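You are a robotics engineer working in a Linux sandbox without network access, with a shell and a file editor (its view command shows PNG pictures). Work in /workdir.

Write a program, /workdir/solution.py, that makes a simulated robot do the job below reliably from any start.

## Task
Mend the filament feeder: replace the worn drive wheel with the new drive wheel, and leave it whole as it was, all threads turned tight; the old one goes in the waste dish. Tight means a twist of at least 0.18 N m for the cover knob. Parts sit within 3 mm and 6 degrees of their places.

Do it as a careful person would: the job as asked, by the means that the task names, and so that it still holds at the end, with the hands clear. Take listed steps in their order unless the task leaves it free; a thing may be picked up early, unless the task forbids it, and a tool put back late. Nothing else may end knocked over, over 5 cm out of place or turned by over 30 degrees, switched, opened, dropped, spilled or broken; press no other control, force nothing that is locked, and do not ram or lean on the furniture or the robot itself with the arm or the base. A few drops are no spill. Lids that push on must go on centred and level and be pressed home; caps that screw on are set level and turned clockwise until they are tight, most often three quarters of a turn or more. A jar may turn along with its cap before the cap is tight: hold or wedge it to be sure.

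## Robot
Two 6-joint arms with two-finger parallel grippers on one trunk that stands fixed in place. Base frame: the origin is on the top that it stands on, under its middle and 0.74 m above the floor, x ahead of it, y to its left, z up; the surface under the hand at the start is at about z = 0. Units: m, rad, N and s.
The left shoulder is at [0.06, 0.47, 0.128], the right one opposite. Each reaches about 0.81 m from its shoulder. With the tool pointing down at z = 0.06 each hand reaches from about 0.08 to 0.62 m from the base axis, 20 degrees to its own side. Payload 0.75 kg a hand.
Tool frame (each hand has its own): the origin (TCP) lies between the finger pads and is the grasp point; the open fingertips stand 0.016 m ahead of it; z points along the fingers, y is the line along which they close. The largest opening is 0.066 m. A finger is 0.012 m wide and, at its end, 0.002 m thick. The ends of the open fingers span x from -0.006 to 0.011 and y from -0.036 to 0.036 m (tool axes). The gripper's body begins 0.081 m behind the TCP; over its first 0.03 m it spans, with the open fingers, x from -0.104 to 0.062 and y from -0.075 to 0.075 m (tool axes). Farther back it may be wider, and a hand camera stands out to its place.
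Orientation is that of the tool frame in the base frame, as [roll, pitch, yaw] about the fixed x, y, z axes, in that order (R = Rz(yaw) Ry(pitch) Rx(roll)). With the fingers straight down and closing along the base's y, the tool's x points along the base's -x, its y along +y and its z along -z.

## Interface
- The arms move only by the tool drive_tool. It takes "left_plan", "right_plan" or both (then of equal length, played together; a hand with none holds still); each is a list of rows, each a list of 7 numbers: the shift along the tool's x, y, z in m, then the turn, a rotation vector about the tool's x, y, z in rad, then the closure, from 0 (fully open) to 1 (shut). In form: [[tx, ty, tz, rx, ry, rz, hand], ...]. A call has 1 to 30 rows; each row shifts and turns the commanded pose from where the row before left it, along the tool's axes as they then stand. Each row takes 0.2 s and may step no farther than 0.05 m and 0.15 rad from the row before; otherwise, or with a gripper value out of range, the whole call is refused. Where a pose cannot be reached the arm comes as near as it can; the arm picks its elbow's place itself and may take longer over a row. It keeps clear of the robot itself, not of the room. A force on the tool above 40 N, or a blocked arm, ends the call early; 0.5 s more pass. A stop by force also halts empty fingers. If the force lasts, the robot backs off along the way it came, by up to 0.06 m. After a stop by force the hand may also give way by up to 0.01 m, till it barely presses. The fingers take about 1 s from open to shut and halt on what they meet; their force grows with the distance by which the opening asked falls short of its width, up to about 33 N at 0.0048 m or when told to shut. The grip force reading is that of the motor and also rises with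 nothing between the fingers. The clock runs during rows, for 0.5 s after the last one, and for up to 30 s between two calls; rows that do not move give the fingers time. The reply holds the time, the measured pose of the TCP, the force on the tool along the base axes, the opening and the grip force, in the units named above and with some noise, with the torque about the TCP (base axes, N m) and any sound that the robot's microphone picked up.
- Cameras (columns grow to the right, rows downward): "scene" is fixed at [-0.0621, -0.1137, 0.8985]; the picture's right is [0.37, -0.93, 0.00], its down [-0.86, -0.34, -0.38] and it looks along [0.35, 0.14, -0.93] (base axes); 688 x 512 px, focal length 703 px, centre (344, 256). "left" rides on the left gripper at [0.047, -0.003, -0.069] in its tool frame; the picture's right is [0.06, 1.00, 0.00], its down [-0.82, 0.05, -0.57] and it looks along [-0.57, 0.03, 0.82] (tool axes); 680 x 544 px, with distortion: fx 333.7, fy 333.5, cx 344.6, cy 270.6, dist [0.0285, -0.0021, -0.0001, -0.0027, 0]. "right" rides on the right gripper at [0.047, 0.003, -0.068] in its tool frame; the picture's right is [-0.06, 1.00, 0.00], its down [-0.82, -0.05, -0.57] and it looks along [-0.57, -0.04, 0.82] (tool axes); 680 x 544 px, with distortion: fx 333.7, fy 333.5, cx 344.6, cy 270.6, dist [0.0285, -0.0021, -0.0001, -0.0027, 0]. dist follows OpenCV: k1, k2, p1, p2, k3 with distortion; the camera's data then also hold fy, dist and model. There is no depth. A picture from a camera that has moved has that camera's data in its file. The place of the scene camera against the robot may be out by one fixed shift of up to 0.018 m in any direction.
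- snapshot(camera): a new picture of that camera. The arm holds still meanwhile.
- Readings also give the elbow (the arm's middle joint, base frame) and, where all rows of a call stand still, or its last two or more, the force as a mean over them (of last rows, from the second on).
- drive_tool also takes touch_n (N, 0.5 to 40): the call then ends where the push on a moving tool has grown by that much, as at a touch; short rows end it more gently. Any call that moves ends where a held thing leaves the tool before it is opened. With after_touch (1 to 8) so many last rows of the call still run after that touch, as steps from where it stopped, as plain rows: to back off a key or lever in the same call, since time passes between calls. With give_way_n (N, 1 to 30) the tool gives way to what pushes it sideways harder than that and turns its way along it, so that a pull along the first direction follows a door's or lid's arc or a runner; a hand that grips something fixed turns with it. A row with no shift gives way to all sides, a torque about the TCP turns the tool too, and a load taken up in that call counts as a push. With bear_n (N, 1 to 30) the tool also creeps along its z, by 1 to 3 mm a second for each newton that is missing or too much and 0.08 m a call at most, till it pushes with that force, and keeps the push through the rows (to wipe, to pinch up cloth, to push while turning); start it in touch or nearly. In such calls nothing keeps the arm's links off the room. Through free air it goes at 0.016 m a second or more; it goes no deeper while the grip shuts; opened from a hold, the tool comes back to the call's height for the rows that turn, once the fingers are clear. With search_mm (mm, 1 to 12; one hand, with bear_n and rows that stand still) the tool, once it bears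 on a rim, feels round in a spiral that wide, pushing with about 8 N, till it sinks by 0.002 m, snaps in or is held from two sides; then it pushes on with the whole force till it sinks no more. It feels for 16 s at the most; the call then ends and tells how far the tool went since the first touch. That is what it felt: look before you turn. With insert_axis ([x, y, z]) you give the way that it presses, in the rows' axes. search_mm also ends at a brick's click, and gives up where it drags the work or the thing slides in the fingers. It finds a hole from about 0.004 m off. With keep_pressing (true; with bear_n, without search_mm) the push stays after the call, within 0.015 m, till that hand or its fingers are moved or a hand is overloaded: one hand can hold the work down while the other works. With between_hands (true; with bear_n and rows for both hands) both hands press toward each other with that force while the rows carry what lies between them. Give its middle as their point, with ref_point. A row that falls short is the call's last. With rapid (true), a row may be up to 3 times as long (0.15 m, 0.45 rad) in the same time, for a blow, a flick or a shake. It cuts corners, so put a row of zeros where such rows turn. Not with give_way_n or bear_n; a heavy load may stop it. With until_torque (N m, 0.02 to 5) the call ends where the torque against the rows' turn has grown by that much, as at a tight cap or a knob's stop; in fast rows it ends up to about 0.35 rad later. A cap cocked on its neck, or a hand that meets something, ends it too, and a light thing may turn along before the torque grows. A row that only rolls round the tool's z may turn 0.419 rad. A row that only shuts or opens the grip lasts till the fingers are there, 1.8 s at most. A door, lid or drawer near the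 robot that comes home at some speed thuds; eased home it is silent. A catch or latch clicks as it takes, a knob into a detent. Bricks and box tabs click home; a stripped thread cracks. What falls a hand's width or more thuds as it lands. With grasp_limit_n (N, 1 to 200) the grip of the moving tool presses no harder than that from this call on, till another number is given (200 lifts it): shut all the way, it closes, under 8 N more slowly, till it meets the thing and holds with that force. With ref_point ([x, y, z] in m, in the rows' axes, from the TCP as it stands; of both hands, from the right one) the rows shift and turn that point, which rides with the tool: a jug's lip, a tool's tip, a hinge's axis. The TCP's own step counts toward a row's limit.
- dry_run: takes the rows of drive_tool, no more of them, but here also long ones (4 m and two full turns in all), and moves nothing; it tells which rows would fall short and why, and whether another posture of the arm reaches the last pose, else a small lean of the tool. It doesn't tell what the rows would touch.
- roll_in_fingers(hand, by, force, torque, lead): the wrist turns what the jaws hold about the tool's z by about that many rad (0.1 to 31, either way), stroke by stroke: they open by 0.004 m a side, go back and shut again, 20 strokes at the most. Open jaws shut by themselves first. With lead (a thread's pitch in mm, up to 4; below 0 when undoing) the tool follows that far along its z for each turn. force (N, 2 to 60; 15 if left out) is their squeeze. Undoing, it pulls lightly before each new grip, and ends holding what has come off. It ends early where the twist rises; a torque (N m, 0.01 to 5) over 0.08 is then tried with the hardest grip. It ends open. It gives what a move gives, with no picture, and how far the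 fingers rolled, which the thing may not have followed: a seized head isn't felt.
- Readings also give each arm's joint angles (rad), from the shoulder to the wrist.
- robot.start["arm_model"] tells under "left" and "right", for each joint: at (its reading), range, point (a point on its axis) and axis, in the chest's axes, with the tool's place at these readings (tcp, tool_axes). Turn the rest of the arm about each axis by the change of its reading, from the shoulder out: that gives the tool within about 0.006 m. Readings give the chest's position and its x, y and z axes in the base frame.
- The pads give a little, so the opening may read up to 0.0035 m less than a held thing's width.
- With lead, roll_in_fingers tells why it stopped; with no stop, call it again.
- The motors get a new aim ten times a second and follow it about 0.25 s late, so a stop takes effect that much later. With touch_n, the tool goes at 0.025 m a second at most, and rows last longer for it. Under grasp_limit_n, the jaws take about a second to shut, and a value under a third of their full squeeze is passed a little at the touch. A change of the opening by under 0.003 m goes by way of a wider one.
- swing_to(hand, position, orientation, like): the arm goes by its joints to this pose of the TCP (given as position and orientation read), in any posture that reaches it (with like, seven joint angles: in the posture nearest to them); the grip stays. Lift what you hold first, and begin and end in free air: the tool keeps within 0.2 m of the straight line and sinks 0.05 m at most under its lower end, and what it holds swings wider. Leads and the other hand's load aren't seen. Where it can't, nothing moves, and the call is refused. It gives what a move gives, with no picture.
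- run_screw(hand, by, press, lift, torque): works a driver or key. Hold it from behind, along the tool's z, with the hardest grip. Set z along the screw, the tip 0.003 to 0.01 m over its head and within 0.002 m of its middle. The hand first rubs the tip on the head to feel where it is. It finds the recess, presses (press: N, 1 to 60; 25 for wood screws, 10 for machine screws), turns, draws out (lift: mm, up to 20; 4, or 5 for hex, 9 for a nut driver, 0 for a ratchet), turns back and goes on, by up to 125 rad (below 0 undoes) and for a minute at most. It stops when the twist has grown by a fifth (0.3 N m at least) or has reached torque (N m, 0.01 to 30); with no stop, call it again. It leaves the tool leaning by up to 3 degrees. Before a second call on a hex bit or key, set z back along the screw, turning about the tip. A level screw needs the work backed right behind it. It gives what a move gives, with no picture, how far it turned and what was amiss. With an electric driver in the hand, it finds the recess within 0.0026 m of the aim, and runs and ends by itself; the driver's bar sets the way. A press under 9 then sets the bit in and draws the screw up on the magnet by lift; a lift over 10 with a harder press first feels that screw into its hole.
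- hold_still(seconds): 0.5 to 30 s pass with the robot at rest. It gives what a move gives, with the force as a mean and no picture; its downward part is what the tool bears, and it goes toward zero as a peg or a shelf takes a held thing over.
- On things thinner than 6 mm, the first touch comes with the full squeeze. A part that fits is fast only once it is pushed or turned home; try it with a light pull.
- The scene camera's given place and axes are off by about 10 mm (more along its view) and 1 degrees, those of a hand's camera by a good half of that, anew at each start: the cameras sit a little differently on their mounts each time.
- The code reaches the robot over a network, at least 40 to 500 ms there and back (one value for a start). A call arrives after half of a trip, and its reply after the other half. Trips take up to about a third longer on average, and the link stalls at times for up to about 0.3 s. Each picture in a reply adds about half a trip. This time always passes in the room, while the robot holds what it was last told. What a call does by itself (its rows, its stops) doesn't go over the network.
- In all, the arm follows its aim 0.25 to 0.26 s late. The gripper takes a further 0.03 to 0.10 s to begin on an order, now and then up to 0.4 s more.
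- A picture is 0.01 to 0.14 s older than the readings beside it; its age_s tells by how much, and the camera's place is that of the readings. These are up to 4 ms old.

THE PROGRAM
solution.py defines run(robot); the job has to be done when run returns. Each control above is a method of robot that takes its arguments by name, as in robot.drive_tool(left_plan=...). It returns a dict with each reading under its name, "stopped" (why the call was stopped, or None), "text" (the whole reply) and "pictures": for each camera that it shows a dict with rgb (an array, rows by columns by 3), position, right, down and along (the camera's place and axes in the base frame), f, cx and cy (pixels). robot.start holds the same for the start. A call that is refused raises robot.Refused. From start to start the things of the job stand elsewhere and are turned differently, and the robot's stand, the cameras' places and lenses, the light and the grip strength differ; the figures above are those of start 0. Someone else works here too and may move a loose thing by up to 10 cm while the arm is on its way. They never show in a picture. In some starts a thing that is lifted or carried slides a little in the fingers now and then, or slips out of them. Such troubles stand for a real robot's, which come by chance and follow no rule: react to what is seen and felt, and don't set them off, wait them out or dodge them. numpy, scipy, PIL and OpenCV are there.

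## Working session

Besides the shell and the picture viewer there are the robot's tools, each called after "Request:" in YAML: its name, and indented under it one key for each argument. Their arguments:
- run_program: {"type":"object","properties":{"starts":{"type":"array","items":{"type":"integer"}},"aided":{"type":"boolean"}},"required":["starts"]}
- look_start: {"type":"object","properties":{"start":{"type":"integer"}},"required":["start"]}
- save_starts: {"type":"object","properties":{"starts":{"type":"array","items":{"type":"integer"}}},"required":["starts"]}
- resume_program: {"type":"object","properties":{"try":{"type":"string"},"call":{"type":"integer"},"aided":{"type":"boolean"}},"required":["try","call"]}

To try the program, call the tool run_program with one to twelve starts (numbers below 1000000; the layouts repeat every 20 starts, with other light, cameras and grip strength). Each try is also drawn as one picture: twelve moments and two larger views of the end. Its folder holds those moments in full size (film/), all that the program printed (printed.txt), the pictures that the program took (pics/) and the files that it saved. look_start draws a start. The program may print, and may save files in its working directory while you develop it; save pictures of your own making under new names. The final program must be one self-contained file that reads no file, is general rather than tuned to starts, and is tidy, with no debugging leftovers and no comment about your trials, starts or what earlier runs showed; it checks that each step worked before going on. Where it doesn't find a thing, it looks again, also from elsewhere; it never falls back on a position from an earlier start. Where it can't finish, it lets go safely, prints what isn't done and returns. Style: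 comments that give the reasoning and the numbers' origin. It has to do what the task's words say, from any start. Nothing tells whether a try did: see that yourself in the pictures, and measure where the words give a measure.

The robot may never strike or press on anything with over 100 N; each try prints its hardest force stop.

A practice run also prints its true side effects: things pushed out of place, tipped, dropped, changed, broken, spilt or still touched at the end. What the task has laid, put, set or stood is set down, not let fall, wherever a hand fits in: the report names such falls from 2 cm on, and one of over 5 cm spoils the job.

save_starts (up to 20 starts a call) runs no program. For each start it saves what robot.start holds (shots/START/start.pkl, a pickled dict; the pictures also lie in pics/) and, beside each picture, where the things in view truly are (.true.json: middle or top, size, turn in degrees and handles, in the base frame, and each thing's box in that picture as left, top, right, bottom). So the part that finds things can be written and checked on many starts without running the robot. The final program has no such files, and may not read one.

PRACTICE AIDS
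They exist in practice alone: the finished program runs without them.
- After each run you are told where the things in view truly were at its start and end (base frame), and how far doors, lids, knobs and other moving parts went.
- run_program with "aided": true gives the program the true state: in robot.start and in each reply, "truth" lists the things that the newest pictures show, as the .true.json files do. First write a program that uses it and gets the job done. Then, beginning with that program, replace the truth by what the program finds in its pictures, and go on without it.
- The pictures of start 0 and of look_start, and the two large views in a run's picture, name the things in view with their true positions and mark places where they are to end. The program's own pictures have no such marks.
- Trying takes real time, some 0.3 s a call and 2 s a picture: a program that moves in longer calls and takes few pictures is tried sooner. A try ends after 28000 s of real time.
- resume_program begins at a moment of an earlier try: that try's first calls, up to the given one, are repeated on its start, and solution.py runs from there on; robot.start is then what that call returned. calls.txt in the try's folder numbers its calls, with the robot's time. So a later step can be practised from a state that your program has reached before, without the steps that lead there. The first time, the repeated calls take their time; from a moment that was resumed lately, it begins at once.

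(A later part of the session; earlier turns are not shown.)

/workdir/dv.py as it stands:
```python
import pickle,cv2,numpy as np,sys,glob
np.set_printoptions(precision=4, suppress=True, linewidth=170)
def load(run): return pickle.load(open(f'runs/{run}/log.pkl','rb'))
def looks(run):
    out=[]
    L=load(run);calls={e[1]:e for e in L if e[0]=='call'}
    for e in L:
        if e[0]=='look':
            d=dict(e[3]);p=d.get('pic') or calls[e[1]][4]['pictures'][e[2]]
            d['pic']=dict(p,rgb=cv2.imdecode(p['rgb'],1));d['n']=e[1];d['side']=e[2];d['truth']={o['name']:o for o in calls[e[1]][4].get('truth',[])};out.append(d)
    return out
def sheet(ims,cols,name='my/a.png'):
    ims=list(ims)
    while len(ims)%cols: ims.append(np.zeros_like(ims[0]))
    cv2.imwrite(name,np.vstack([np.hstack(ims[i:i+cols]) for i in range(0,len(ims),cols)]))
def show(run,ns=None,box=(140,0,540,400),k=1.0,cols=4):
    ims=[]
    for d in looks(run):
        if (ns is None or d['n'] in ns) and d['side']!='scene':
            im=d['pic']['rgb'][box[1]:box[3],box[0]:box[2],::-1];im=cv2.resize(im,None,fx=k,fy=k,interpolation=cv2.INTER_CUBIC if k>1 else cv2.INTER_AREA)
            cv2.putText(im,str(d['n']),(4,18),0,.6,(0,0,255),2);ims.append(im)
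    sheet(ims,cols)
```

```bash
cd /workdir; cat src/d_job.py | sed -n 460,900p
```

```text
            tried = sum(norm(Arm.gap(T, old) / ([0.01] * 3 + [0.4] * 3)) < 1 for old in self.missed)
            askew = (dip_of if part is self.knob else tilt_of)(inv(part.pose) @ T)
            return (self.merit(approach(T), self.lying(but=part), part.opening)
                    - 0.2 * askew - 0.1 * tried - 0.04 * (part is self.cover and grip[0] != wanted))

        grips = [(heading, LEAN * lean) for heading in part.grips for lean in (0, -0.5, 0.5, -1, 1)]
        return max((grip for grip in grips if tilt_of(part.grasp(part.pose, *grip)) < LEAN + 0.1), key=merit)

    def close_on(self, part, grip, measure):
        """Come down round a part, measuring it afresh at each height, and shut the fingers on it."""
        arm = self.arm

        def grasp(height):
            return part.grasp(part.pose, *grip) @ shift(z=-height)

        self.travel(grasp(0.04))
        arm.grip(part.opening)
        for height in (0.04, 0.018, 0.006):
            arm.move(grasp(height))
            measure(height)
        self.missed.append(grasp(0))
        arm.move(grasp(0))
        print("  grasp miss", np.degrees(grip).round(), arm.gap(grasp(0), arm.pose) * [1e3, 1e3, 1e3, 57, 57, 57])
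        self.take_hold(part)
        self.missed.pop()

    def take_hold(self, part):
        arm = self.arm
        if abs(arm.grip(0) - part.width) > 0.003:
            raise Trouble(f"the fingers missed the {part.name}")
        print("  width", arm.width)
        hand = arm.pose @ frame(turn([np.pi, 0, 0]))    # its z axis points from the part to the hand
        self.in_hand = inv(arm.pose) @ hand @ part.facing_up(inv(hand) @ part.pose)
        # The fingers centre it, and since they hold it, it is near their tips.
        middle = apply(self.in_hand, part.middle)
        tips = middle.clip([-part.lead - 0.006, 0, 0.005], [-part.lead + 0.006, 0, TIP + 0.002])
        self.in_hand = shift(*tips - middle) @ self.in_hand
        self.put(part, HAND)

    def pull_off(self, part):
        """Draw the held part straight up off its pegs, watching that the feeder stays behind."""
        arm = self.arm
        top, before = arm.pose, self.misplacement(part)[1]
        for rise in (0.004, 0.010, part.free - part.seat[2] + 0.008):
            arm.move(shift(z=rise) @ top, 0.004)
            print("  pulled", arm.gap(top, arm.pose) * 1000, arm.width, arm.reply[arm.side + "_force"])
            self.check_feeder()
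            if rise > 0.008 and self.misplacement(part)[1] < before + 0.002:
                arm.move(top, 0.004)
                self.let_go(part, FEEDER)
                raise Trouble(f"the {part.name} does not come off")

    def take_off(self, part, lean=0.0):
        def measure(height):
            self.check_feeder(level=height > 0.01)
            part.pose = self.seat_of(part)

        part.pose = self.seat_of(part)
        self.close_on(part, (self.heading_at_feeder(part, lean), lean), measure)
        self.pull_off(part)

    def take_loose(self, part):
        self.close_on(part, self.best_grip(part), lambda height: self.follow(part, 0.025 if height > 0.02 else 0.006))

    def pick_up(self, part, goal):
        if part.pose is not None:
            self.use(self.carrier(part.pose[:3, 3], goal))
        self.seek(part)
        place, on_feeder = part.pose[:3, 3], part.place == ASTRAY
        if part.place not in (TABLE, ASTRAY) or part is not self.due():
            return      # it has turned up where it may stay
        if self.arm.span(place) > REACH and self.arm is not self.nearest_arm(place):
            return      # it has turned up on the other arm's side
        self.take_loose(part)
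        if on_feeder:
            self.pull_off(part)

    # ---- putting down

    def holding(self, place, heading):
        """The tool's pose that has the held part upright with its foot at this place.

        The hand leans by 30 degrees at the most. A wheel that was taken lying then still
        leans as much, well short of the 50 at which it would fall on its side again.
        """
        T = standing(place, heading - heading_of(inv(self.in_hand))) @ inv(self.in_hand)
        axis = np.cross(T[:3, 2], [0, 0, -1])
        return tipped(T, turn(max(0, dip_of(T) - LEAN) * axis / (norm(axis) + 1e-9)), place + self.held.middle)

    def free_spot(self, part, arms):
        """Bare table that these arms reach, with room for the part and for the hand."""
        spots = np.array([(x, y, 0) for x in np.arange(0.1, 0.4, 0.01) for y in np.arange(-0.34, 0.35, 0.01)])
        radius = norm(part.size[:2]) / 2
        wanted = 0.035 if dip_of(self.in_hand) < 1 else 0.1     # a leaning hand needs more, and its part may roll
        spans = np.array([norm(spots[:, :2] - arm.shoulder[:2], axis=1) for arm in arms])
        room = np.min([thing.gap_to(spots) - radius for thing in self.lying(but=part)]
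                      + [norm(spots - self.feeder.pose[:3, 3], axis=1) - 0.11, norm(spots, axis=1) - 0.16], axis=0)
        # The scene picture shows the table's edge, and whatever else may lie about.
        _, saturation, brightness = self.table.tints
        bare = (saturation < 0.2) & (brightness > 0.5) & (self.table.clear > 0)
        rim = spots[:, None] + ring(0, 0, 0, radius + 0.6 * wanted, 16)
        share = bare[self.table.index(self.table.pixel(apply(inv(self.table.pose), rim)))].mean(1)
        merit = (np.minimum(room, wanted) + 0.1 * share - (spans.max(0) > REACH - 0.005)
                 - 0.03 * np.abs(spans - 0.36).max(0) - 0.03 * norm(spots - self.feeder.pose[:3, 3], axis=1))
        print("  spot", spots[merit.argmax()], "room", room[merit.argmax()], "bare", share[merit.argmax()])
        return spots[merit.argmax()]

    def set_down(self, part, spot, place):
        arm = self.arm

        def merit(heading):
            return self.merit([self.holding(spot, heading)], self.lying(), part.opening)

        # If there is a choice, the hand should also be able to take it again from the other side.
        heading = max(ALL_ROUND, key=lambda heading: merit(heading) + 0.02 * merit(heading + np.pi))
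        self.travel(self.holding(spot, heading))
        arm.move(self.holding(spot + [0, 0, 0.04], heading))
        view = self.look()
        print("  red", view.share_of(RED, ring(*spot, 0.03, 12)))
        if place == WASTE and view.share_of(RED, ring(*spot, 0.03, 12)) < 0.6:
            raise Trouble("the waste dish is not where it was")
        arm.move(self.holding(spot + [0, 0, 0.012], heading), 0.01)
        if not arm.lower(0.03):
            raise Trouble(f"there was nothing under the {part.name}")
        print("  set down", (arm.pose @ self.in_hand)[:3, 3], arm.upthrust)
        self.let_go(part, TABLE)
        arm.move(shift(z=0.04) @ arm.pose)
        self.follow(part, 0.01)
        self.put(part, place)

    def let_go(self, part, place):
        arm = self.arm
        arm.ease()
        self.check_hold()
        part.pose = arm.pose @ self.in_hand
        if tilt_of(part.pose) < np.arctan2(*part.size[1:]):     # it leans too little to fall on its side
            part.pose = upright(part.pose, part.middle[2])
        arm.grip(part.opening)
        self.put(part, place)

    def put_aside(self, part, arms):
        self.overview()
        self.set_down(part, self.free_spot(part, arms), TABLE)

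    def discard(self, part):
        self.overview()
        if self.waste.pose is None and all(self.waste.pose is None for _ in self.lookouts(self.feeder.pose[:3, 3])):
            raise Trouble("the waste dish was not found")
        self.hover(self.waste.pose[:3, 3])
        self.sight_dishes(self.look())
        self.set_down(part, self.waste.pose[:3, 3] + [0, 0, 0.004], WASTE)      # its floor is 4 mm thick

    # ---- putting on

    def well_held(self, part):
        """Whether the held part can go on with the hand nearly upright, and at a heading that has room."""
        turn_left = heading_of(inv(self.in_hand)) - self.heading_at_feeder(part)
        return tilt_of(self.in_hand) < 0.2 and (part is not self.cover or np.cos(turn_left) > 0)

    def misplacement(self, part):
        """How far the held part's holes are from their pegs, and its foot above its seat."""
        T = inv(self.seat_of(part)) @ self.arm.pose @ self.in_hand
        print("  offset", T[:3, 3] * 1000, np.degrees(T[:2, 2]), np.degrees(yaw_of(T)).round(1))
        return norm((apply(T, part.holes) - part.holes)[:, :2], axis=1).max(), T[2, 3]

    def slip_on(self, part):
        """Bring the held part's holes over their pegs and lower it till it rests."""
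        arm, heading = self.arm, self.heading_at_feeder(part)
        top, rest = part.free - part.seat[2], THREAD * (part is self.knob)

        def at(height):
            spin = 0 if part is self.cover else heading - heading_of(inv(self.in_hand))
            return self.seat_of(part, height) @ standing((0, 0, 0), spin) @ inv(self.in_hand)

        def measure(level=False):
            self.check_feeder(level)
            return self.misplacement(part)

        if part is self.cover:
            self.seek_feeder()
        self.travel(at(top + 0.03))
        for _ in range(3):
            for gap in (0.03, 0.018, 0.01):
                arm.move(at(top + gap), 0.012)
                measure(level=gap > 0.015)
            for gap in (0.006, 0.005, 0.004, 0.004):
                arm.move(at(top + gap), least=LEAST_FINE_STEP)
                aside, height = measure()
                if aside < 0.001:       # the pegs' tapers guide it in from there
                    break
            for push in range(4):
                touched = arm.lower(max(0, height) + 0.004)
                aside, height = measure()
                if height < -0.006:
                    raise Trouble(f"there was nothing under the {part.name}")
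                if height < rest + 0.004:
                    if touched and aside < ON_PEGS:
                        return
                elif height < top - 0.004:      # it has jammed on its way down: set it straight
                    arm.move(at(height), touching=True)
                elif push == 0:
                    # On the peg's taper a push is enough, and circling there would drag the feeder about.
                    if arm.bear() < 0.003:
                        arm.bear(search_mm=4)
                    aside, height = self.misplacement(part)
                else:
                    break
            self.pull_off(part)
        raise Trouble(f"the {part.name} would not go on")

    def fit(self, part):
        self.slip_on(part)
        self.let_go(part, FEEDER)
        self.rise = THREAD
        self.arm.move(shift(z=0.025) @ self.arm.pose, 0.01)
        if not self.seated(part, self.check_feeder()):
            raise Trouble(f"the {part.name} is not on its seat")

    # ---- the knob

    def over_knob(self, heading, height=0.0):
        return self.knob.grasp(self.seat_of(self.knob, self.rise + height), heading)

    def plan_stroke(self):
        """The headings, against the feeder, between which the wrist works the knob: half a turn where there is room."""
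        def sweep(first):
            return [self.over_knob(first + LOBE * k) for k in np.arange(-0.5, lobes + 0.6, 0.5)]

        for lobes in (5, 4, 3):
            first = max(ALL_ROUND, key=lambda first: self.merit(sweep(first), [self.pole]))
            poses = sweep(first)
            if clearance(poses, [self.pole]) > 0.008 and all(abs(self.arm.wrist_at(T)) < WRIST for T in poses):
                break
        return first, first + LOBE * lobes

    def measure_knob(self, level=False):
        if not self.seated(self.knob, self.check_feeder(level)):
            raise Trouble("the knob is not on its stud")

    def reach_knob(self, heading):
        self.travel(self.over_knob(heading))
        self.arm.grip(self.knob.opening)
        for height in (0.03, 0.014, 0.005, 0):
            self.arm.move(self.over_knob(heading, height))
            self.measure_knob(level=height > 0.01)

    def grip_knob(self):
        """Shut the fingers with each pad across two lobes: so the grip is firmest and turns nothing by itself."""
        arm, knob = self.arm, self.knob
        goal = knob.grasp(knob.pose, LOBE * round((heading_of(arm.pose) - yaw_of(knob.pose)) / LOBE))
        arm.settle(goal)
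        print("  centred", arm.gap(goal, arm.pose) * [1e3, 1e3, 1e3, 57, 57, 57])
        if abs(arm.grip(0) - knob.width) > 0.003:
            raise Trouble("the fingers missed the knob")

    def turn_knob(self, angle, pace, press, **options):
        """Grip the knob and turn it; tell whether it went all the way.

        The hand aims `press` lower meanwhile: the feeder turns along unless it is held down.
        """
        arm = self.arm
        self.grip_knob()
        arm.move(shift(z=-press) @ arm.pose, touching=True)
        print("  pressed", arm.reply[arm.side + "_force"], arm.twist, arm.width)
        done = arm.roll(angle, pace, **options)
        print("  final", done, arm.twist, arm.reply[arm.side + "_force"])
        arm.ease()
        return done

    def regrip_knob(self, heading):
        """Open, turn the wrist back to this heading, and tell how far the knob has risen since the last look."""
        arm, before = self.arm, self.rise
        arm.grip(self.knob.opening)
        if lobes := round((arm.wrist_at(self.over_knob(heading)) - arm.wrist_at(arm.pose)) / LOBE):
            arm.roll(lobes * LOBE)
        self.measure_knob()
        return self.rise - before

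    def unscrew(self):
        """Undo the knob till a full turn, which is 1 mm on its thread, raises it no more; then lift it off."""
        (first, last), rises = self.plan_stroke(), []
        full_turn = int(np.ceil(1.9 * np.pi / (last - first)))
        self.reach_knob(first)
        self.turn_knob(-2 * LOBE, 0.1, FIRM)
        self.regrip_knob(first)
        while len(rises) < full_turn or self.rise < THREAD - 0.002 or sum(rises[-full_turn:]) > 0.0004:
            if len(rises) > 12 * full_turn:
                raise Trouble("the knob does not come off its thread")
            self.turn_knob(first - last, 0.4, LIGHT)
            rises.append(self.regrip_knob(first))
        self.grip_knob()
        self.take_hold(self.knob)
        self.pull_off(self.knob)

    def screw(self):
        """Run the knob down and tighten it. If it doesn't run, it comes off for a new start."""
        (first, last), rises = self.plan_stroke(), []
        self.reach_knob(last)
        while len(rises) < 6 or sum(rises[-6:]) < -0.0006:
            # A fast stroke runs on for 0.35 rad after a stop and would swing the feeder round.
            free = self.turn_knob(last - first, 0.4 if self.rise > 0.0016 else 0.11, LIGHT, until_torque=0.1)
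            rises.append(self.regrip_knob(last))
            if not free and self.rise < 0.002:
                return self.tighten(last)
        return self.unscrew() if self.rise > THREAD / 2 else self.turn_over()

    def turn_over(self):
        """Take off a knob that spins on the cover: its thread takes from one face only, and it is upside down.

        Twice the hand takes it leaning one way and sets it down leaning the other. The first time
        tips it by 75 degrees, past the 64 at which it falls on its rim; the second sets it upright.
        """
        knob = self.knob
        self.take_off(knob, STEEP)
        self.in_hand = knob.flipped(self.in_hand)
        self.put_aside(knob, [self.arm])
        self.take_loose(knob)

    def tighten(self, heading):
        """Twist the knob till, in a fresh grip, it stands the full twist and hardly turns."""
        knob = self.knob
        for _ in range(8):
            before = inv(self.feeder.pose) @ knob.pose
            # Pads that start on a crest slip by up to 20 degrees before they lie flat and catch.
            reached = not self.turn_knob(0.55, 0.025, FIRM, until_torque=TWIST)
            self.regrip_knob(heading)
            gained = (yaw_of(before) - yaw_of(inv(self.feeder.pose) @ knob.pose) + 0.15) % LOBE - 0.15
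            print("  turned", np.degrees(gained).round(1))
            if reached and gained < 0.06:
                self.tight = True
                return
        raise Trouble("the knob does not get tight")

    # ---- the order of work

    def due(self):
        """The part to be dealt with next, or None when the job is done."""
        order = [part for part in self.parts if part.place in (HAND, ASTRAY)]
        if self.new.place != FEEDER:
            order += [part for part in (self.knob, self.cover, self.worn) if part.place == FEEDER]
            order += [self.new if self.worn.place == WASTE else self.worn]
        else:
            order += [self.cover if self.cover.place != FEEDER else None if self.tight else self.knob]
        return order[0]

    def advance(self, part):
        """Take a part one step farther."""
        goal = (self.waste if part is self.worn and self.waste.pose is not None else self.feeder).pose[:3, 3]
        going_on = part is self.new or self.new.place == FEEDER
        if part.place in (TABLE, ASTRAY):
            self.pick_up(part, goal)
        elif part.place == FEEDER:
            self.use(self.carrier(self.feeder.pose[:3, 3], goal))
            if part is not self.knob:
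                self.take_off(part)
            elif going_on:
                self.screw()
            else:
                self.unscrew()
        elif self.arm.span(goal) > REACH and self.arm is not self.nearest_arm(goal):
            self.put_aside(part, self.arms)     # the other arm takes it on from there
        elif part is self.worn:
            self.discard(part)
        elif going_on and self.well_held(part):
            self.fit(part)
        else:
            self.put_aside(part, [self.arm])

    def free_hand(self):
        """Make it safe to move off. A part that is down on its pegs may have caught there, so it is left there."""
        arm, part = self.arm, self.held
        if part and not self.holds():
            x, y = apply(arm.pose @ self.in_hand, part.middle)[:2]
            part.pose = standing((x, y, 0), yaw_of(arm.pose @ self.in_hand))
            self.put(part, ASTRAY)
        elif part:
            aside, height = self.misplacement(part)
            if aside < ON_PEGS and height < part.free - part.seat[2] - 0.004:
                self.let_go(part, FEEDER)
        if not self.held:
            arm.ease()
            if arm.closure == 1:
                arm.grip(arm.width + 0.01)

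    def recover(self, part):
        """Get clear after a step with this part has failed, and take nothing about it for granted."""
        self.free_hand()
        if part.place in (HAND, FEEDER):
            self.seek_feeder()
        if part.place == FEEDER:
            part.pose = self.seat_of(part)
            self.put(part, ASTRAY)

    def mend(self):
        """Work step by step. Thirteen steps do the job; the rest are there for hand-overs and troubles."""
        self.survey()
        failed, troubles = None, []
        for _ in range(40):
            try:
                if failed:
                    self.recover(failed)
                failed = self.due()
                if failed is None:
                    return
                self.advance(failed)
                failed = None
            except Trouble as trouble:
                self.failures += 1
                troubles.append(str(trouble))
                if troubles.count(str(trouble)) > 3:
                    raise
                print(f"Trouble: {trouble}.")
        raise Trouble("too many steps have failed")

    def leave(self):
        """End with empty hands, clear of the work."""
        with suppress(Trouble):
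            self.free_hand()
            if self.held:
                self.put_aside(self.held, [self.arm])
        with suppress(Trouble):
            self.park()

    def undone(self):
        goals = {self.worn: WASTE, self.new: FEEDER, self.cover: FEEDER, self.knob: FEEDER}
        items = [f"the {part.name} is not {goal}" for part, goal in goals.items() if part.place != goal]
        return items + ["the knob has not been tightened"] * (not self.tight)


def run(robot):
    job = Job(robot)
    try:
        job.mend()
    except Trouble as trouble:
        print(f"Giving up: {trouble}.")
    job.leave()
    print("Not done: " + "; ".join(job.undone()) + "." if job.undone() else "Done.")
```

```bash
cd /workdir; cat src/b_arm.py src/c_things.py
```

```text
# ------------------------------------------------------------------ the hands

OPENING = 0.066             # widest opening
TIP = 0.016                 # the fingertips stand this far ahead of the TCP
WRIST = 2.85                # the roll joint ends at 3.05 rad
JOINTS = [0, 1, 3, 4, 5, 6]  # the third of the seven joint readings is a dummy
# By how much (rad) each joint trails its command through friction; measured with small steps.
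DEAD_BAND = np.array([0.0025, 0.019, 0.006, 0.002, 0.003, 0.0025])
# Steps (rad) below which a joint is left alone. The wrist's joints move in jerks of 0.006 rad,
# over a millimetre at the fingertips, so fine work lets the hand lean rather than use them.
LEAST_STEP = np.array([0.0005, 0.003, 0.001, 0.006, 0.006, 0.006])
LEAST_FINE_STEP = np.array([0.0005, 0.003, 0.001, 0.025, 0.025, 0.008])


def finger_edges():
    """Outline of the open fingers' ends in the tool's frame, measured in hand pictures."""
    edges = []
    for side in (-1, 1):
        near, far = np.array([0.00855, side * 0.033, TIP]), np.array([-0.0016, side * 0.033, TIP])
        back = near + [0, side * 0.00125, 0]
        outer, inner = np.array([0.244, side * 0.2885, -1]), np.array([-0.177, 0, -1])
        for a, b, step in ((back + 0.013 * outer, back + 0.002 * outer, 0.0007),
                           (0.85 * near + 0.15 * far, 0.15 * near + 0.85 * far, 0.0006),
                           (far + 0.003 * inner, far + 0.022 * inner, 0.0012)):
            edges.append(line(a, b, step) if side < 0 else line(b, a, step))
    return np.vstack(edges)


def finger_corners(width, side):
    """The corners of a wedge that holds one finger, in the tool's frame."""
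    return np.array([(x, side * (width / 2 + y), TIP - back)
                     for back, xs, thick in ((0, (-0.0018, 0.0087), 0.0015), (0.07, (-0.015, 0.027), 0.024))
                     for x in xs for y in (0, thick)])


class Arm:
    """One arm. Its poses are true ones: the readings, corrected by what the camera has shown."""

    def __init__(self, robot, side):
        self.robot, self.side = robot, side
        model = robot.start["arm_model"][side]
        chest = np.array(robot.start["chest position"])
        self.home = np.array(model["at"])[JOINTS]
        self.pivots = np.array(model["point"])[JOINTS] + chest
        self.axes = np.array(model["axis"])[JOINTS]
        self.axes /= norm(self.axes, axis=1)[:, None]
        self.home_tool = frame(Rotation.from_matrix(np.array(model["tool_axes"]).T).as_matrix(),
                               model["tcp"] + chest)
        self.shoulder, self.wrist = self.pivots[1], apply(inv(self.home_tool), self.pivots[4])
        self.sense = np.sign(self.axes[0, 2])   # the two arms count their upright joints opposite ways
        self.slack = np.zeros(6)      # command minus reading, joint by joint
        self.error = np.zeros(6)      # true minus read pose, in axes that swing with the arm
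        self.closure = 0.0
        self.note(robot.start)
        self.stated_mount = inv(self.reading) @ View(robot.start["pictures"][side]).pose
        self.mount = self.stated_mount

    # ---- kinematics

    def forward(self, q):
        """Tool pose and Jacobian at these joint angles."""
        T, axes, pivots = np.eye(4), [], []
        for axis, pivot, angle in zip(self.axes, self.pivots, q - self.home):
            axes.append(T[:3, :3] @ axis)
            pivots.append(apply(T, pivot))
            R = turn(axis * angle)
            T = T @ frame(R, pivot - R @ pivot)
        T = T @ self.home_tool
        return T, np.c_[np.cross(axes, T[:3, 3] - np.array(pivots)), axes].T

    @staticmethod
    def gap(T, goal):
        return np.r_[goal[:3, 3] - T[:3, 3], rotvec(goal[:3, :3] @ T[:3, :3].T)]

    def inverse(self, goal, q):
        for _ in range(30):
            T, J = self.forward(q)
            gap = self.gap(T, goal)
            if norm(gap) < 1e-6:
                return q
            step = np.linalg.solve(J.T @ J + 1e-6 * np.eye(6), J.T @ gap)
            q = q + step * min(1, 0.3 / norm(step))
        raise Trouble(f"a place is beyond the {self.side} arm's reach")

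    def bearing(self, point):
        return np.arctan2(point[1] - self.shoulder[1], point[0] - self.shoulder[0])

    def wrist_at(self, T):
        """About where the wrist's roll joint stands at this pose."""
        return wrap(self.bearing(T[:3, 3]) - heading_of(T))

    def strain(self, T):
        """How much a pose asks of the wrist; over 1 is too much.

        A lean adds to its roll, and one with the fingers pointing back at the shoulder bends it far.
        """
        outward = T[:3, 2] @ yaw_turn(self.bearing(T[:3, 3]))[:, 0]
        return (abs(self.wrist_at(T)) + tilt_of(T)) / WRIST + max(0, -outward) / 0.7

    def span(self, point):
        return norm(np.asarray(point)[:2] - self.shoulder[:2])

    def overreach(self, T):
        """By how much a pose is too far out. Upper arm and forearm span 0.597 m with the elbow still bent."""
        wrist = apply(self.corrected(T, -1), self.wrist) - self.shoulder
        return max(0.0, norm(wrist[:2]) - np.sqrt(0.597 ** 2 - wrist[2] ** 2))

    def within_reach(self, T, leeway=0.0):
        return shift(*yaw_turn(self.bearing(T[:3, 3])) @ [min(0, leeway - self.overreach(T)), 0, 0]) @ T

    def corrected(self, T, sign):
        swing = yaw_turn(self.bearing(T[:3, 3]))
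        return frame(turn(sign * swing @ self.error[3:]) @ T[:3, :3], T[:3, 3] + sign * swing @ self.error[:3])

    @property
    def pose(self):
        return self.corrected(self.reading, 1)

    def level_by(self, T):
        """Learn the readings' error in height and lean from a thing that stands on the table.

        T is the pose of the thing's foot in the camera's frame.
        """
        up = (self.reading @ self.mount @ T)[:3, 2]
        self.error[3:] = np.cross(up, [0, 0, 1]) @ yaw_turn(self.bearing(self.reading[:3, 3]))
        self.error[2] -= (self.camera @ T)[2, 3]

    # ---- talking to the robot

    def note(self, reply):
        self.reply = reply
        R = Rotation.from_euler("xyz", reply[self.side + "_orientation"]).as_matrix()
        self.reading = frame(R, reply[self.side + "_position"])
        self.q = self.inverse(self.reading, np.array(reply[self.side + "_joint angles"])[JOINTS])
        self.width = reply[self.side + "_gripper_width"]
        self.upthrust, self.twist = reply[self.side + "_force"][2], reply[self.side + "_torque"][2]

    def call(self, control, **arguments):
        """Use one of the robot's controls; tell whether it ran to its end."""
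        try:
            self.note(control(**arguments))
        except self.robot.Refused as refusal:
            raise Trouble(f"a move was refused: {refusal}") from refusal
        return not self.reply["stopped"]

    def drive(self, rows, **options):
        return self.call(self.robot.drive_tool, **{self.side + "_plan": rows}, **options)

    def send(self, commands):
        """Command these joint angles in turn; rows are steps from the last commanded pose."""
        last, rows = self.forward(self.q + self.slack)[0], []
        for command in commands:
            T = self.forward(command)[0]
            step = inv(last) @ T
            x = np.r_[step[:3, 3], rotvec(step[:3, :3])]
            n = int(max(norm(x[:3]) / 0.045, norm(x[3:]) / 0.14)) + 1
            rows += [[*map(float, x / n), self.closure]] * n
            last = T
        rows.append([0.0] * 6 + [self.closure])
        for first in range(0, len(rows), 30):
            if not self.drive(rows[first:first + 30]):
                self.slack = np.zeros(6)
                raise Trouble(f"the {self.side} arm stopped: {self.reply['stopped']}")
        self.slack = commands[-1] - self.q

    def between(self, start, goal, step=0.025):
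        """Poses on the straight way, drawn in where a lean would put them out of reach.

        The wrist has no half turn to spare, so it may go the long way round.
        """
        yaw = np.diff([self.bearing(T[:3, 3]) - self.wrist_at(T) for T in (start, goal)])[0]
        way, lean = goal[:3, 3] - start[:3, 3], rotvec(yaw_turn(-yaw) @ goal[:3, :3] @ start[:3, :3].T)
        n = int(max(norm(way) / step, (abs(yaw) + norm(lean)) / 0.12)) + 1
        poses = [frame(yaw_turn(share * yaw) @ turn(share * lean) @ start[:3, :3], start[:3, 3] + share * way)
                 for share in np.arange(1, n + 1) / n]
        return [self.within_reach(T, max(self.overreach(start), self.overreach(goal))) for T in poses]

    def move(self, goal, step=0.025, least=LEAST_STEP, touching=False):
        """Go straight to a true pose, each joint being led by its dead band."""
        poses = [self.corrected(T, -1) for T in self.between(self.pose, goal, step)]
        before, q, commands = self.q, self.q, []
        for T in poses:
            change = self.inverse(T, q) - q
            if len(poses) == 1:
                change = self.clean_step(change, least)
            lead = np.sign(change) * (np.abs(change) * len(poses) > 0.0005)
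            q = q + change
            commands.append(q + lead * DEAD_BAND)
        self.send(commands)
        # In free air a joint trails by its dead band at the most, and by just that if it slid.
        # Counting so makes the next command reach farther for a joint that fell short.
        if not touching:
            slid = lead * (self.q - before) > 0.004
            self.slack = np.where(slid, lead * DEAD_BAND, self.slack.clip(-DEAD_BAND, DEAD_BAND))

    def clean_step(self, change, least):
        """Let the other joints make up for steps too small to take, favouring the fingertips' sideways place."""
        T, J = self.forward(self.q)
        J[:3] += np.cross(J[3:].T, TIP * T[:3, 2]).T
        weighted = J / np.array([0.3, 0.3, 1, 10, 10, 10])[:, None]
        wanted, free = weighted @ change, np.ones(6, bool)
        while np.any(small := free & (np.abs(change) < least)):
            free[3 + np.flatnonzero(small[3:]) if small[3:].any() else small] = False    # the wrist's first
            change = np.zeros(6)
            if free.any():
                change[free] = np.linalg.lstsq(weighted[:, free], wanted, rcond=None)[0]
        return change

    def lower(self, depth, step=0.0025):
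        """Go straight down by up to `depth`, and tell whether something stopped the tool.

        Far out the arm is soft and a touch shows as a stall. Near the shoulder it is stiff and
        the force tells sooner: friction alone stays under 6 N in such steps.
        """
        top, down, sunk = self.pose, 0.0, 0.0
        while sunk < depth:
            down, before = max(down, sunk) + step, sunk
            self.move(shift(z=-down) @ top, least=LEAST_FINE_STEP, touching=True)
            sunk = top[2, 3] - self.pose[2, 3]
            if sunk - before < step / 2 and self.upthrust > 12 or sunk - before < step / 3 and down - sunk > 0.005:
                return True
        return False

    def bear(self, **options):
        """Press down with 8 N for a few seconds, and tell how far the tool sank."""
        top = self.pose[2, 3]
        ran_out = self.drive([[0.0] * 6 + [self.closure]] * 10, bear_n=8, **options)
        self.slack = np.zeros(6)
        if ran_out:     # only a stop takes the push back; left in the command, it makes the hand jump on letting go
            position, orientation, like = (self.reply[f"{self.side}_{reading}"]
                                           for reading in ("position", "orientation", "joint angles"))
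            self.call(self.robot.swing_to, hand=self.side, position=position, orientation=orientation, like=like)
        return top - self.pose[2, 3]

    def ease(self):
        """Stop pushing: command the joints to where they are."""
        self.send([self.q])

    def settle(self, goal):
        """Correct the pose by the readings, as far as the joints' stiction allows."""
        for _ in range(3):
            gap = self.gap(self.pose, goal)
            if norm(gap[:2]) < 0.0012 and abs(gap[2]) < 0.0025 and norm(gap[3:]) < 0.04:
                return
            self.move(goal)

    def grip(self, opening):
        """Set the fingers to this opening; 0 shuts them on whatever they meet."""
        self.closure = float(np.clip(1 - opening / OPENING, 0, 1))
        command = self.q + self.slack
        self.drive([[0.0] * 6 + [self.closure]] * 2)
        self.slack = command - self.q
        return self.width

    def roll(self, angle, pace=0.4, **options):
        """Turn the wrist alone; a positive angle is clockwise seen from above."""
        n = int(abs(angle) / pace) + 1
        command = self.q + self.slack
        rows = [[0.0] * 5 + [float(angle / n), self.closure]] * n + [[0.0] * 6 + [self.closure]]
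        done = self.drive(rows, **options)
        self.slack = (command - self.q) * done
        self.slack[5] = 0
        return done

    def look(self):
        view = View(self.robot.snapshot(camera=self.side)["pictures"][self.side])
        view.pose = self.camera
        return view

    @property
    def camera(self):
        return self.pose @ self.mount

    def find_mount(self):
        """The camera sits some millimetres off its stated place: measure it on the open fingers.

        Returns its pose in the tool's frame, and the share of the fingers' edges that were found.
        """
        view, edges = self.look(), finger_edges()
        shade = np.log(view.img.mean(2) + 8)
        T = inv(self.stated_mount)
        across = edge_pixels(view, T, edges)[2]
        side, depth = np.arange(-0.018, 0.0181, 0.001), np.arange(-0.022, 0.0221, 0.002)
        offsets = np.stack(np.meshgrid(side, side, depth), -1).reshape(-1, 3)
        best = []
        for chunk in np.array_split(offsets, 4):
            at = view.pixel(apply(T, edges[:, :3])[None] + chunk[:, None])
            best.append(np.clip(sample(shade, at + 4 * across) - sample(shade, at - 4 * across), -0.6, 0.6).mean(1))
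        T = frame(None, offsets[np.concatenate(best).argmax()]) @ T
        T, share = fit_edges(view, T, lambda T: edges, (6, 4, 2), [0.02] * 3 + [0.003] * 3)
        return inv(T), share


# ------------------------------------------------------------------ the things

# All sizes are in millimetres and were measured in hand-camera pictures. A thing's frame lies at
# its foot; the feeder's lies under the shaft, with x along the filament's way.
PIN, STUD = (33.5, 10.5), (0, -20.4)


def peg(x, y, zs, radius, tip):
    """A pin whose last two millimetres taper to the radius `tip`."""
    top = ring(x, y, zs[1], tip, 14)
    return [Solid(ring(x, y, zs[0], radius), ring(x, y, zs[1] - 2, radius), top), Mark(top)]


def feeder_shape():
    shape = [Mark([(-53.8, -44.1, 12.9), (53.8, -44.1, 12.9), (53.8, 44.1, 12.9), (-53.8, 44.1, 12.9)], vague=0.7),
             block((-30, 30), (-21, 21), (12.9, 51.7), drawn=False),                    # the motor
             Solid(*[ring(x, y, z, 4, 16) for x in (-36, 36) for y in (-22.8, 24.6) for z in (51.7, 59.6)], vague=0.2),
             cylinder(0, 18.8, (62.7, 70.35), 7.2), Mark(ring(0, 18.8, 70.35, 3.05)),   # the idler
             cylinder(*STUD, (59.6, 78), 4.7), *peg(*STUD, (78, 99.5), 2.87, 2.05),
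             *peg(0, 0, (59.6, 77), 2.45, 1.6)]                                         # the shaft
    for end in (-1, 1):     # guide block, pin, brass fitting, blue collar and the plate's screw
        shape += [block((end * 28.4, end * 38.9), (1.2, 19.6), (59.6, 78), vague=0.15),
                  *peg(end * PIN[0], PIN[1], (78, 88.2), 2.5, 1.5),
                  Solid(*[ring(66.8, 10.4, end * x, 4.47, 6)[:, ::-1] for x in (38.9, 48.6)]),
                  Solid(*[ring(66.8, 10.4, end * x, 3.65)[:, ::-1] for x in (48.6, 51)]),
                  Mark(ring(end * 42, 0, 12.9, 4.15), vague=0.3)]
    return shape


def wheel_shape(radius, z=0.0):
    """A wheel's teeth are too fine to follow: it passes for a cylinder of their mean radius."""
    return [cylinder(0, 0, (z, z + 14.8), radius, vague=0.25), Mark(ring(0, 0, z + 14.8, 2.7))]


def cover_shape(z=0.0):
    holes = ((0, 0, 6.5), (*PIN, 3.1), (-PIN[0], PIN[1], 3.1), (*STUD, 3.4))
    return [block((-40, 40), (-26.9, 25.1), (z, z + 8))] + [Mark(ring(x, y, z + 8, r)) for x, y, r in holes]


def knob_shape():
    angles = np.radians(36 * np.arange(10)[:, None] + [-11.2, -7.7, 7.7, 11.2]).ravel()
    lobes = np.tile([12.0, 13.53, 13.53, 12.0], 10)[:, None] * np.c_[np.cos(angles), np.sin(angles)]
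    foot, skirt, top = (np.c_[lobes, np.full(40, z)] for z in (0, 0.3, 13.3))
    return [Mark(foot), Mark(top), Solid(skirt, top, rims=False), Mark(ring(0, 0, 13.3, 3.3))]


def dish_shape(height):
    return [Mark([(x, y, height) for x, y in ((-60, -50), (60, -50), (60, 50), (-60, 50))])]


def pole_shape():
    return [Mark(ring(0, 0, z, 60 if z < 50 else 24, 12)) for z in range(0, 500, 25)]


class Thing:
    """Something on the table. `pose` is that of its foot, as last seen."""

    def __init__(self, name, shape, size, hues=()):
        self.name, self.shape, self.size, self.hues = name, shape, np.array(size) / 1000, hues
        self.outlines = self.size[None, :2]     # length and width from above, for each way it may lie
        self.pose = None

    def candidates(self, view, z=0.0, tolerance=1.0, hidden=False):
        """Poses of the patches that have its colour and size, for a foot at the height z.

        Those of just the right size come first, and among them the nearest to its last place.
        """
        last, found = np.zeros(2) if self.pose is None else self.pose[:2, 3], []
        for rank, hue in enumerate(self.hues):
            for pose, *sides in patches(view, hue, z + 0.6 * self.size[2], hidden):
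                excess = sides - self.outlines
                excess[:, 0] -= excess[:, 0].clip(0, self.size[2])      # seen aslant, its height adds to its length
                misfit = np.abs(excess).max(1).min() / (0.0035 + 0.06 * self.size[1])
                if misfit < tolerance:
                    found.append(((rank, misfit > 1, norm(pose[:2, 3] - last)), shift(z=z) @ pose))
        return [pose for _, pose in sorted(found, key=lambda pair: pair[0])]

    def gap_to(self, points):
        """How far these points lie outside its outline, seen from above."""
        return norm(np.maximum(np.abs(apply(inv(self.pose), points)[..., :2]) - self.size[:2] / 2, 0), axis=-1)


class Part(Thing):
    """A part of the feeder.

    seat: its foot in the feeder's frame; free: the height from which it is clear of its pegs;
    holes: where those go through it; pinch: where the fingertips take it; lead: how far the hand
    stands off that place toward its camera; width: the opening read when it is held; opening:
    the one to come down round it with; turns: those at which it looks different; grips: the
    hand's headings, against the part, at which the pads lie well on it; headings: those, against
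    the feeder, at which the fingers have room on its seat.
    """

    def __init__(self, name, shape, size, hues, place, *,
                 seat, free, holes, pinch, lead=0, width, opening, turns, grips, headings):
        super().__init__(name, shape, size, hues)
        self.place = place
        self.seat, self.pinch, self.holes = (np.array(points) / 1000 for points in (seat, pinch, holes))
        self.free, self.lead, self.width, self.opening = np.array([free, lead, width, opening]) / 1000
        self.turns, self.grips, self.headings = (np.radians(angles) for angles in (turns, grips, headings))
        self.middle = np.array([*self.pinch[:2], self.size[2] / 2])
        self.outlines = np.array([self.size[:2], self.size[::2]])

    def flipped(self, T):
        """Each part looks the same upside down: the other pose that its picture allows."""
        return T @ frame(turn([0, np.pi, 0]), (0, 0, self.size[2]))

    def facing_up(self, T):
        return T if T[2, 2] > 0 else self.flipped(T)

    def postures(self, T):
        """Poses in which it leans, or lies on its side, where it would stand at T."""
        poses = []
        for tilt, ways in ((0.45, 8), (0.95, 8), (np.pi / 2, 16)):
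            rise = self.size[1] / 2 * np.sin(tilt) + self.size[2] / 2 * (np.cos(tilt) - 1)
            for way in np.arange(8) / ways * 2 * np.pi:
                lean = turn(yaw_turn(way) @ [tilt, 0, 0])
                poses += [shift(z=rise) @ tipped(pose, lean, apply(T, self.middle)) for pose in turned(T, self.turns)]
        return poses

    def grasp(self, pose, heading, lean=0.0):
        """The tool's pose that pinches it: as straight down as the closing line allows, then leant about that."""
        across = pose[:3, :3] @ hanging((0, 0, 0), heading)[:3, 1]
        ahead = np.cross(across, [0, 0, -1])
        ahead /= norm(ahead) + 1e-9
        R = np.c_[ahead, across, np.cross(ahead, across)] @ turn([0, lean, 0])
        # A leaning finger reaches lower by its corner, 6 mm off its middle line.
        middle = apply(pose, self.middle) + [0, 0, 0.006 * abs(np.sin(lean))]
        return frame(R, middle) @ shift(self.lead, 0, self.middle[2] - self.pinch[2] - TIP)
```

```bash
cd /workdir; grep -n "" runs/045_start659/dev.txt | sed -n 1,140p | cut -d: -f2- | grep -E "seated|centred|pressed|final|STEP|Trouble" | head -120; cat cl.py; cat fd2.py
```

```text
[13] STEP knob on its seat
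[17]   seated knob 0.97 [0.2  0.08 0.83] [ 0.19 -0.09] 6.9
[19]   seated knob 0.97 [0.16 0.16 0.38] [ 0.25 -0.03] 7.1
[21]   seated knob 0.98 [0.11 0.11 0.3 ] [ 0.26 -0.02] 7.0
[23]   seated knob 0.98 [0.13 0.1  0.35] [0.22 0.02] 7.0
[26]   centred [ 0.18 -1.86 -3.32 -0.29  0.27 -0.11]
[28]   pressed [9.1, 12.4, 11.2] 0.06 0.0257
[29]   final True -0.09 [-0.2, 2.5, 0.5]
[33]   seated knob 0.99 [-0.02 -0.02  0.36] [ 0.2 -0.1] 0.7
[36]   centred [-1.06  0.56 -2.51 -0.35 -0.08 -0.18]
[38]   pressed [7.2, 10.2, 11.8] 0.05 0.0257
[39]   final True -0.06 [-6.2, -8.0, 1.3]
[43]   seated knob 0.97 [-0.19  0.29  0.73] [0.17 0.14] 1.2
[46]   centred [ 1.63 -0.71 -0.3   0.16  0.04 -0.51]
[48]   pressed [7.9, 10.2, 3.5] -0.01 0.0258
[49]   final True -0.08 [-7.1, -8.3, -0.3]
[53]   seated knob 0.99 [-0.24  0.44  1.18] [0.24 0.18] 1.6
[56]   centred [ 0.76  0.42 -0.2  -0.11  0.31  0.22]
[58]   pressed [11.6, 15.5, 8.1] 0.0 0.0259
[59]   final True -0.04 [-12.5, -17.4, -4.4]
[63]   seated knob 0.97 [-0.29  0.48  1.67] [0.15 0.04] 1.6
[63]   centred [-0.64 -0.81  0.17 -0.84  0.54  0.58]
[65]   pressed [10.2, 15.2, 10.9] 0.04 0.0259
[66]   final True -0.05 [7.7, 12.6, 7.8]
[70]   seated knob 0.98 [-0.27  0.45  2.28] [0.32 0.2 ] 0.7
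[70]   centred [-0.3   0.35  1.04 -0.52  0.21  1.46]
[72]   pressed [8.5, 11.4, 10.0] 0.07 0.0259
[73]   final True -0.01 [6.3, 10.6, 7.0]
[77]   seated knob 0.98 [-0.23  0.55  2.79] [ 0.   -0.09] -0.1
[77]   centred [ 0.88 -0.66 -0.21 -0.8   0.25  1.71]
[79]   pressed [11.8, 15.4, 9.7] 0.0 0.0259
[80]   final True -0.07 [-1.7, -0.5, 2.8]
[84]   seated knob 0.98 [-0.28  0.48  3.25] [0.18 0.04] -0.8
[86]   centred [-0.1   0.67  0.6  -0.03 -0.03 -0.09]
[88]   pressed [11.0, 15.6, 9.5] 0.02 0.0258
[89]   final True -0.03 [-10.7, -14.3, -2.7]
[93]   seated knob 1.00 [-0.27  0.58  3.8 ] [ 0.18 -0.02] -1.4
[95]   centred [-0.7  -0.03 -1.99 -0.05  0.22  0.13]
[97]   pressed [6.8, 13.1, 9.1] -0.04 0.0259
[98]   final True -0.03 [-3.8, -5.6, -0.5]
[102]   seated knob 0.99 [-0.32  0.66  4.26] [0.26 0.04] -2.0
[103]   centred [ 0.55  0.23  1.76  0.22 -0.38 -0.02]
[105]   pressed [7.8, 11.6, 10.8] 0.02 0.0258
[106]   final True -0.07 [-1.8, -1.7, 1.6]
[110]   seated knob 1.00 [-0.36  0.64  4.73] [0.31 0.11] -2.2
[111]   centred [ 0.43 -0.55  2.22  0.47 -0.36 -0.66]
[113]   pressed [1.4, 0.4, 3.4] 0.0 0.0258
[114]   final True -0.02 [-0.2, 2.0, 7.1]
[118]   seated knob 1.00 [-0.44  0.62  5.2 ] [0.2  0.22] -2.3
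[118]   centred [-0.79  0.06  1.56  0.01  0.19  0.02]
[120]   pressed [-3.9, -7.1, 0.4] 0.05 0.0258
[121]   final True -0.06 [-9.5, -14.2, -1.0]
[125]   seated knob 1.00 [-0.35  0.68  5.85] [0.12 0.08] 32.9
[127]   centred [-0.04  0.08 -0.51 -0.03  0.07 -0.11]
[129]   pressed [1.6, 2.5, -0.1] -0.01 0.0259
[130]   final True -0.02 [9.2, 14.3, 7.6]
[134]   seated knob 1.00 [-0.32  0.64  6.15] [0.16 0.02] 29.3
[135]   centred [-0.77 -0.39  1.54  0.06  0.32 -0.04]
[137]   pressed [5.5, 8.6, 4.7] 0.01 0.0259
[138]   final True -0.05 [-5.2, -11.4, -4.1]
[142] Trouble: the feeder is not where it was.
[151] STEP knob astray
[155]   seated knob 0.96 [ 0.23 -0.24  6.34] [-0.03 -0.82] 2.8
[155] STEP knob on its seat
[159]   seated knob 0.98 [ 0.18 -0.25  6.29] [-0.33 -0.66] 2.8
[161]   seated knob 0.99 [ 0.18 -0.2   6.09] [-0.37 -0.63] 2.7
[163]   seated knob 0.98 [ 0.23 -0.21  5.9 ] [-0.25 -0.62] 2.9
[165]   seated knob 0.95 [ 0.16 -0.11  5.79] [-0.2  -0.68] 2.8
[166]   centred [ 0.13 -0.87 -1.6  -0.08  0.19  0.36]
[168]   pressed [12.4, 17.2, 3.7] 0.03 0.0258
[169]   final True -0.01 [4.7, 6.3, 0.6]
[173]   seated knob 0.96 [ 0.09 -0.13  5.85] [-0.49 -0.59] 6.9
[175]   centred [-0.16  0.2   1.58  0.33 -0.    0.11]
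[177]   pressed [7.4, 11.2, 7.9] -0.04 0.0252
[178]   final False -0.02 [4.2, 6.4, 2.1]
[182] Trouble: the feeder is not where it was.
[187] STEP knob astray
[190]   seated knob 0.95 [0.57 0.65 5.6 ] [0.24 0.27] 3.4
[190] STEP knob on its seat
[192] Trouble: a place is beyond the right arm's reach.
[196] STEP knob astray
"""cl.py RUN a b: the calls with readings and truth"""
import sys
from dv import *
L=load(sys.argv[1]);a,b=int(sys.argv[2]),int(sys.argv[3])
for e in L:
    if e[0]=='call' and a<=e[1]<=b and e[2]!='snapshot':
        side='left' if 'left_plan' in e[3] or e[3].get('hand')=='left' else 'right'
        o=e[4];t={x['name']:x for x in o.get('truth',[]) or []};f=t.get('filament feeder');k=t.get('cover knob')
        rows=np.array(e[3].get(side+'_plan',[[0]*7]))
        print(e[1],len(rows),(rows[:,:3].sum(0)*1000).round(1),rows[:,5].sum().round(2),round(rows[-1,6],2),'|',(np.array(o[side+'_position'])*1000).round(1),o[side+'_gripper_width'],o[side+'_force'],o[side+'_torque'],'|',f and (f.get('centre',f.get('middle')),f['yaw']),k and k['yaw'],(o['stopped'] or '')[28:50])
import sys,glob,numpy as np,os
from dv import load
for r in sorted(sum((glob.glob('runs/'+a+'*') for a in sys.argv[1:]),[])):
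    if not os.path.exists(r+'/log.pkl'): continue
    L=load(r[5:]);last=None;out=[];nroll=0
    for e in L:
        if e[0]!='call': continue
        kind=e[2]
        if kind=='drive_tool':
            rows=np.array(e[3].get('left_plan',e[3].get('right_plan')))
            if 'search_mm' in e[3]: kind='search'
            elif abs(rows[:,:5]).sum()==0 and abs(rows[:,5].sum())>0 and rows[0,6]==1:
                nroll+=1;kind=('un%d'%nroll if rows[0,5]<0 else 'tight' if rows[0,5]<0.03 else 'scr')
            elif abs(rows[:,:6]).sum()==0: kind='grip'
            else: kind='mv'
        f=next((t for t in e[4].get('truth',[]) or [] if t['name']=='filament feeder'),None)
        if f:
            p=np.array(f.get('centre',f.get('middle')));y=f['yaw']
            if last is not None and (abs(y-last[1])>=4 or np.linalg.norm(p-last[0])>0.0045): out.append(f"{e[1]}:{kind} {y-last[1]:+.0f}d {np.linalg.norm(p-last[0])*1000:.0f}mm")
            last=(p,y)
    print(r[5:],' | '.join(out))
```

```bash
cd /workdir; cat dv.py; cat src/z_dev.py; cat jr.py | head -40; cat tq.py | head -40
```

```text
import pickle,cv2,numpy as np,sys,glob
np.set_printoptions(precision=4, suppress=True, linewidth=170)
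def load(run): return pickle.load(open(f'runs/{run}/log.pkl','rb'))
def looks(run):
    out=[]
    L=load(run);calls={e[1]:e for e in L if e[0]=='call'}
    for e in L:
        if e[0]=='look':
            d=dict(e[3]);p=d.get('pic') or calls[e[1]][4]['pictures'][e[2]]
            d['pic']=dict(p,rgb=cv2.imdecode(p['rgb'],1));d['n']=e[1];d['side']=e[2];d['truth']={o['name']:o for o in calls[e[1]][4].get('truth',[])};out.append(d)
    return out
def sheet(ims,cols,name='my/a.png'):
    ims=list(ims)
    while len(ims)%cols: ims.append(np.zeros_like(ims[0]))
    cv2.imwrite(name,np.vstack([np.hstack(ims[i:i+cols]) for i in range(0,len(ims),cols)]))
def show(run,ns=None,box=(140,0,540,400),k=1.0,cols=4):
    ims=[]
    for d in looks(run):
        if (ns is None or d['n'] in ns) and d['side']!='scene':
            im=d['pic']['rgb'][box[1]:box[3],box[0]:box[2],::-1];im=cv2.resize(im,None,fx=k,fy=k,interpolation=cv2.INTER_CUBIC if k>1 else cv2.INTER_AREA)
            cv2.putText(im,str(d['n']),(4,18),0,.6,(0,0,255),2);ims.append(im)
    sheet(ims,cols)


import pickle as _pk, os as _os, time as _time, copy as _copy
_run=run
def _pack(out):
    o=dict(out)
    if o.get('pictures'): o['pictures']={k:dict(p,rgb=cv2.imencode('.png',p['rgb'])[1]) for k,p in o['pictures'].items()}
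    return o
def _unpack(out):
    o=dict(out)
    if o.get('pictures'): o['pictures']={k:dict(p,rgb=cv2.imdecode(p['rgb'],1)) for k,p in o['pictures'].items()}
    return o
_THINGS=('worn','new','cover','knob','feeder','waste','spares')
def _state(j):
    plain=lambda o,skip=():{k:_copy.deepcopy(v) for k,v in vars(o).items() if k not in skip and isinstance(v,(np.ndarray,float,int,str,bool,np.generic,type(None)))}
    return dict(arms=[plain(a) for a in j.arms],things={n:{k:v for k,v in plain(getattr(j,n)).items() if k in('pose','place')} for n in _THINGS},
                job=plain(j,('arm','held')),arm=j.arms.index(j.arm) if j.arm else None,table=dict(plain(j.table),img=j.table.img.astype(np.uint8)))
def _restore(j,st):
    for a,d in zip(j.arms,st['arms']): vars(a).update(d)
    for n,d in st['things'].items(): vars(getattr(j,n)).update({k:FEEDER if isinstance(v,str) and v=='on the feeder' else v for k,v in d.items()})
    vars(j).update(st['job']);j.arm=None if st['arm'] is None else j.arms[st['arm']]
    j.table=View.__new__(View);vars(j.table).update(st['table']);j.table.img=j.table.img.astype(np.float32)
    p=([p for p in j.parts if p.place==HAND]+[j.new])[0];j.put(p,p.place)
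class _Spy:
    def __init__(s,r):
        s.r=r;s.Refused=r.Refused;s.n=0;s.start=r.start
        if REPLAY:
            s.start=_unpack(_pk.load(open('/workdir/runs/%s/states.pkl'%REPLAY[0],'rb'))['start']);s.n=_N[0]=REPLAY[1]
        _LOG.append(('start',_pack(s.start)));_STATES['start']=_LOG[0][1]
    def __getattr__(s,k):
        def f(**kw):
            s.n+=1;_N[0]=s.n
            out=getattr(s.r,k)(**kw);_LOG.append(('call',s.n,k,kw,_pack(out)))
            for ln in out.get('text','').split('\n'):
                if ln and not ln.startswith(('left_','right_','time_s','chest','left joints','right joints','stops so far')) and k!='snapshot': print('   >',ln[:300])
            return out
        return f
_LOG=[];_N=[0];_STATES={}
_look=Arm.look
def _l(self):
    v=_look(self)
    _LOG.append(('look',_N[0],self.side,dict(pose=self.pose,mount=self.mount,reading=self.reading,width=self.width)))
    return v
Arm.look=_l
_advance=Job.advance
def _a(self,part):
    _STATES[_N[0]]=_state(self);print("STEP",part.name,part.place)
    return _advance(self,part)
Job.advance=_a
_survey=Job.survey
def _s(self):
    if not REPLAY: return _survey(self)
    _restore(self,_pk.load(open('/workdir/runs/%s/states.pkl'%REPLAY[0],'rb'))[REPLAY[1]])
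    for a in self.arms:
        if a.side+'_position' in self.robot.r.start: a.note(self.robot.r.start)
    if 'TEST' in globals(): TEST(self);raise SystemExit
Job.survey=_s
_print=print
_DEV=[]
def print(*a,**k):
    if not _DEV: _DEV.append(open('dev.txt','w',buffering=1))
    _print('[%d]'%_N[0],*a,file=_DEV[0])
    if a and isinstance(a[0],str) and not a[0].startswith((' ','STEP','mount','scene')): _print('[%d]'%_N[0],*a,**k)
def run(robot):
    np.set_printoptions(precision=2, suppress=True, linewidth=160)
    try: _run(_Spy(robot))
    finally: _pk.dump(_LOG,open('log.pkl','wb'));_pk.dump(_STATES,open('states.pkl','wb'))
from off2 import *
j=job('035_start419',441);m=j.robot.start['arm_model']
for s in m: print(s,m[s]['range'],m[s]['at'],m[s]['axis'])
a=j.arms[0];np.set_printoptions(precision=2)
q0=a.home.copy()
for span in(.3,.42,.55):
  for z in(.02,.1):
    p=a.shoulder*[1,1,0]+yaw_turn(-1)@[span,0,0]+[0,0,z]
    for lean in(-50,-30,0,30,50):
      out=[]
      for ax in([0,1,0],[1,0,0]):
        T=hanging(p,-1);T[:3,:3]=turn(np.radians(lean)*yaw_turn(-1)@ax)@T[:3,:3]
        try: out.append(a.inverse(T,a.inverse(hanging(p,-1),q0)))
        except Exception as e: out.append(None)
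      print(span,z,lean,*out)
import sys,numpy as np
from dv import load
run,a,b=sys.argv[1],int(sys.argv[2]),int(sys.argv[3])
for e in load(run):
    if e[0]=='call' and a<=e[1]<=b and e[2]=='drive_tool':
        o=e[4];side='left' if 'left_plan' in e[3] else 'right';rows=np.array(e[3][side+'_plan'])
        t={x['name']:x for x in o.get('truth',[])}
        k,f=t.get('cover knob',{}),t.get('filament feeder',{})
        print(e[1],'n%2d roll %6.1f dz %5.1f'%(len(rows),np.degrees(rows[:,5].sum()),rows[:,2].sum()*1000),'q6 %6.1f'%np.degrees(o[side+'_joint angles'][6]),'tw %5.2f'%o[side+'_torque'][2],'Fz %5.1f'%o[side+'_force'][2],'w %.4f'%o[side+'_gripper_width'],'g',o[side+'_grasp_force'],'knob-feeder',k.get('yaw',0)-f.get('yaw',0),'feeder',f.get('yaw'),(o['stopped'] or '')[:60])
```

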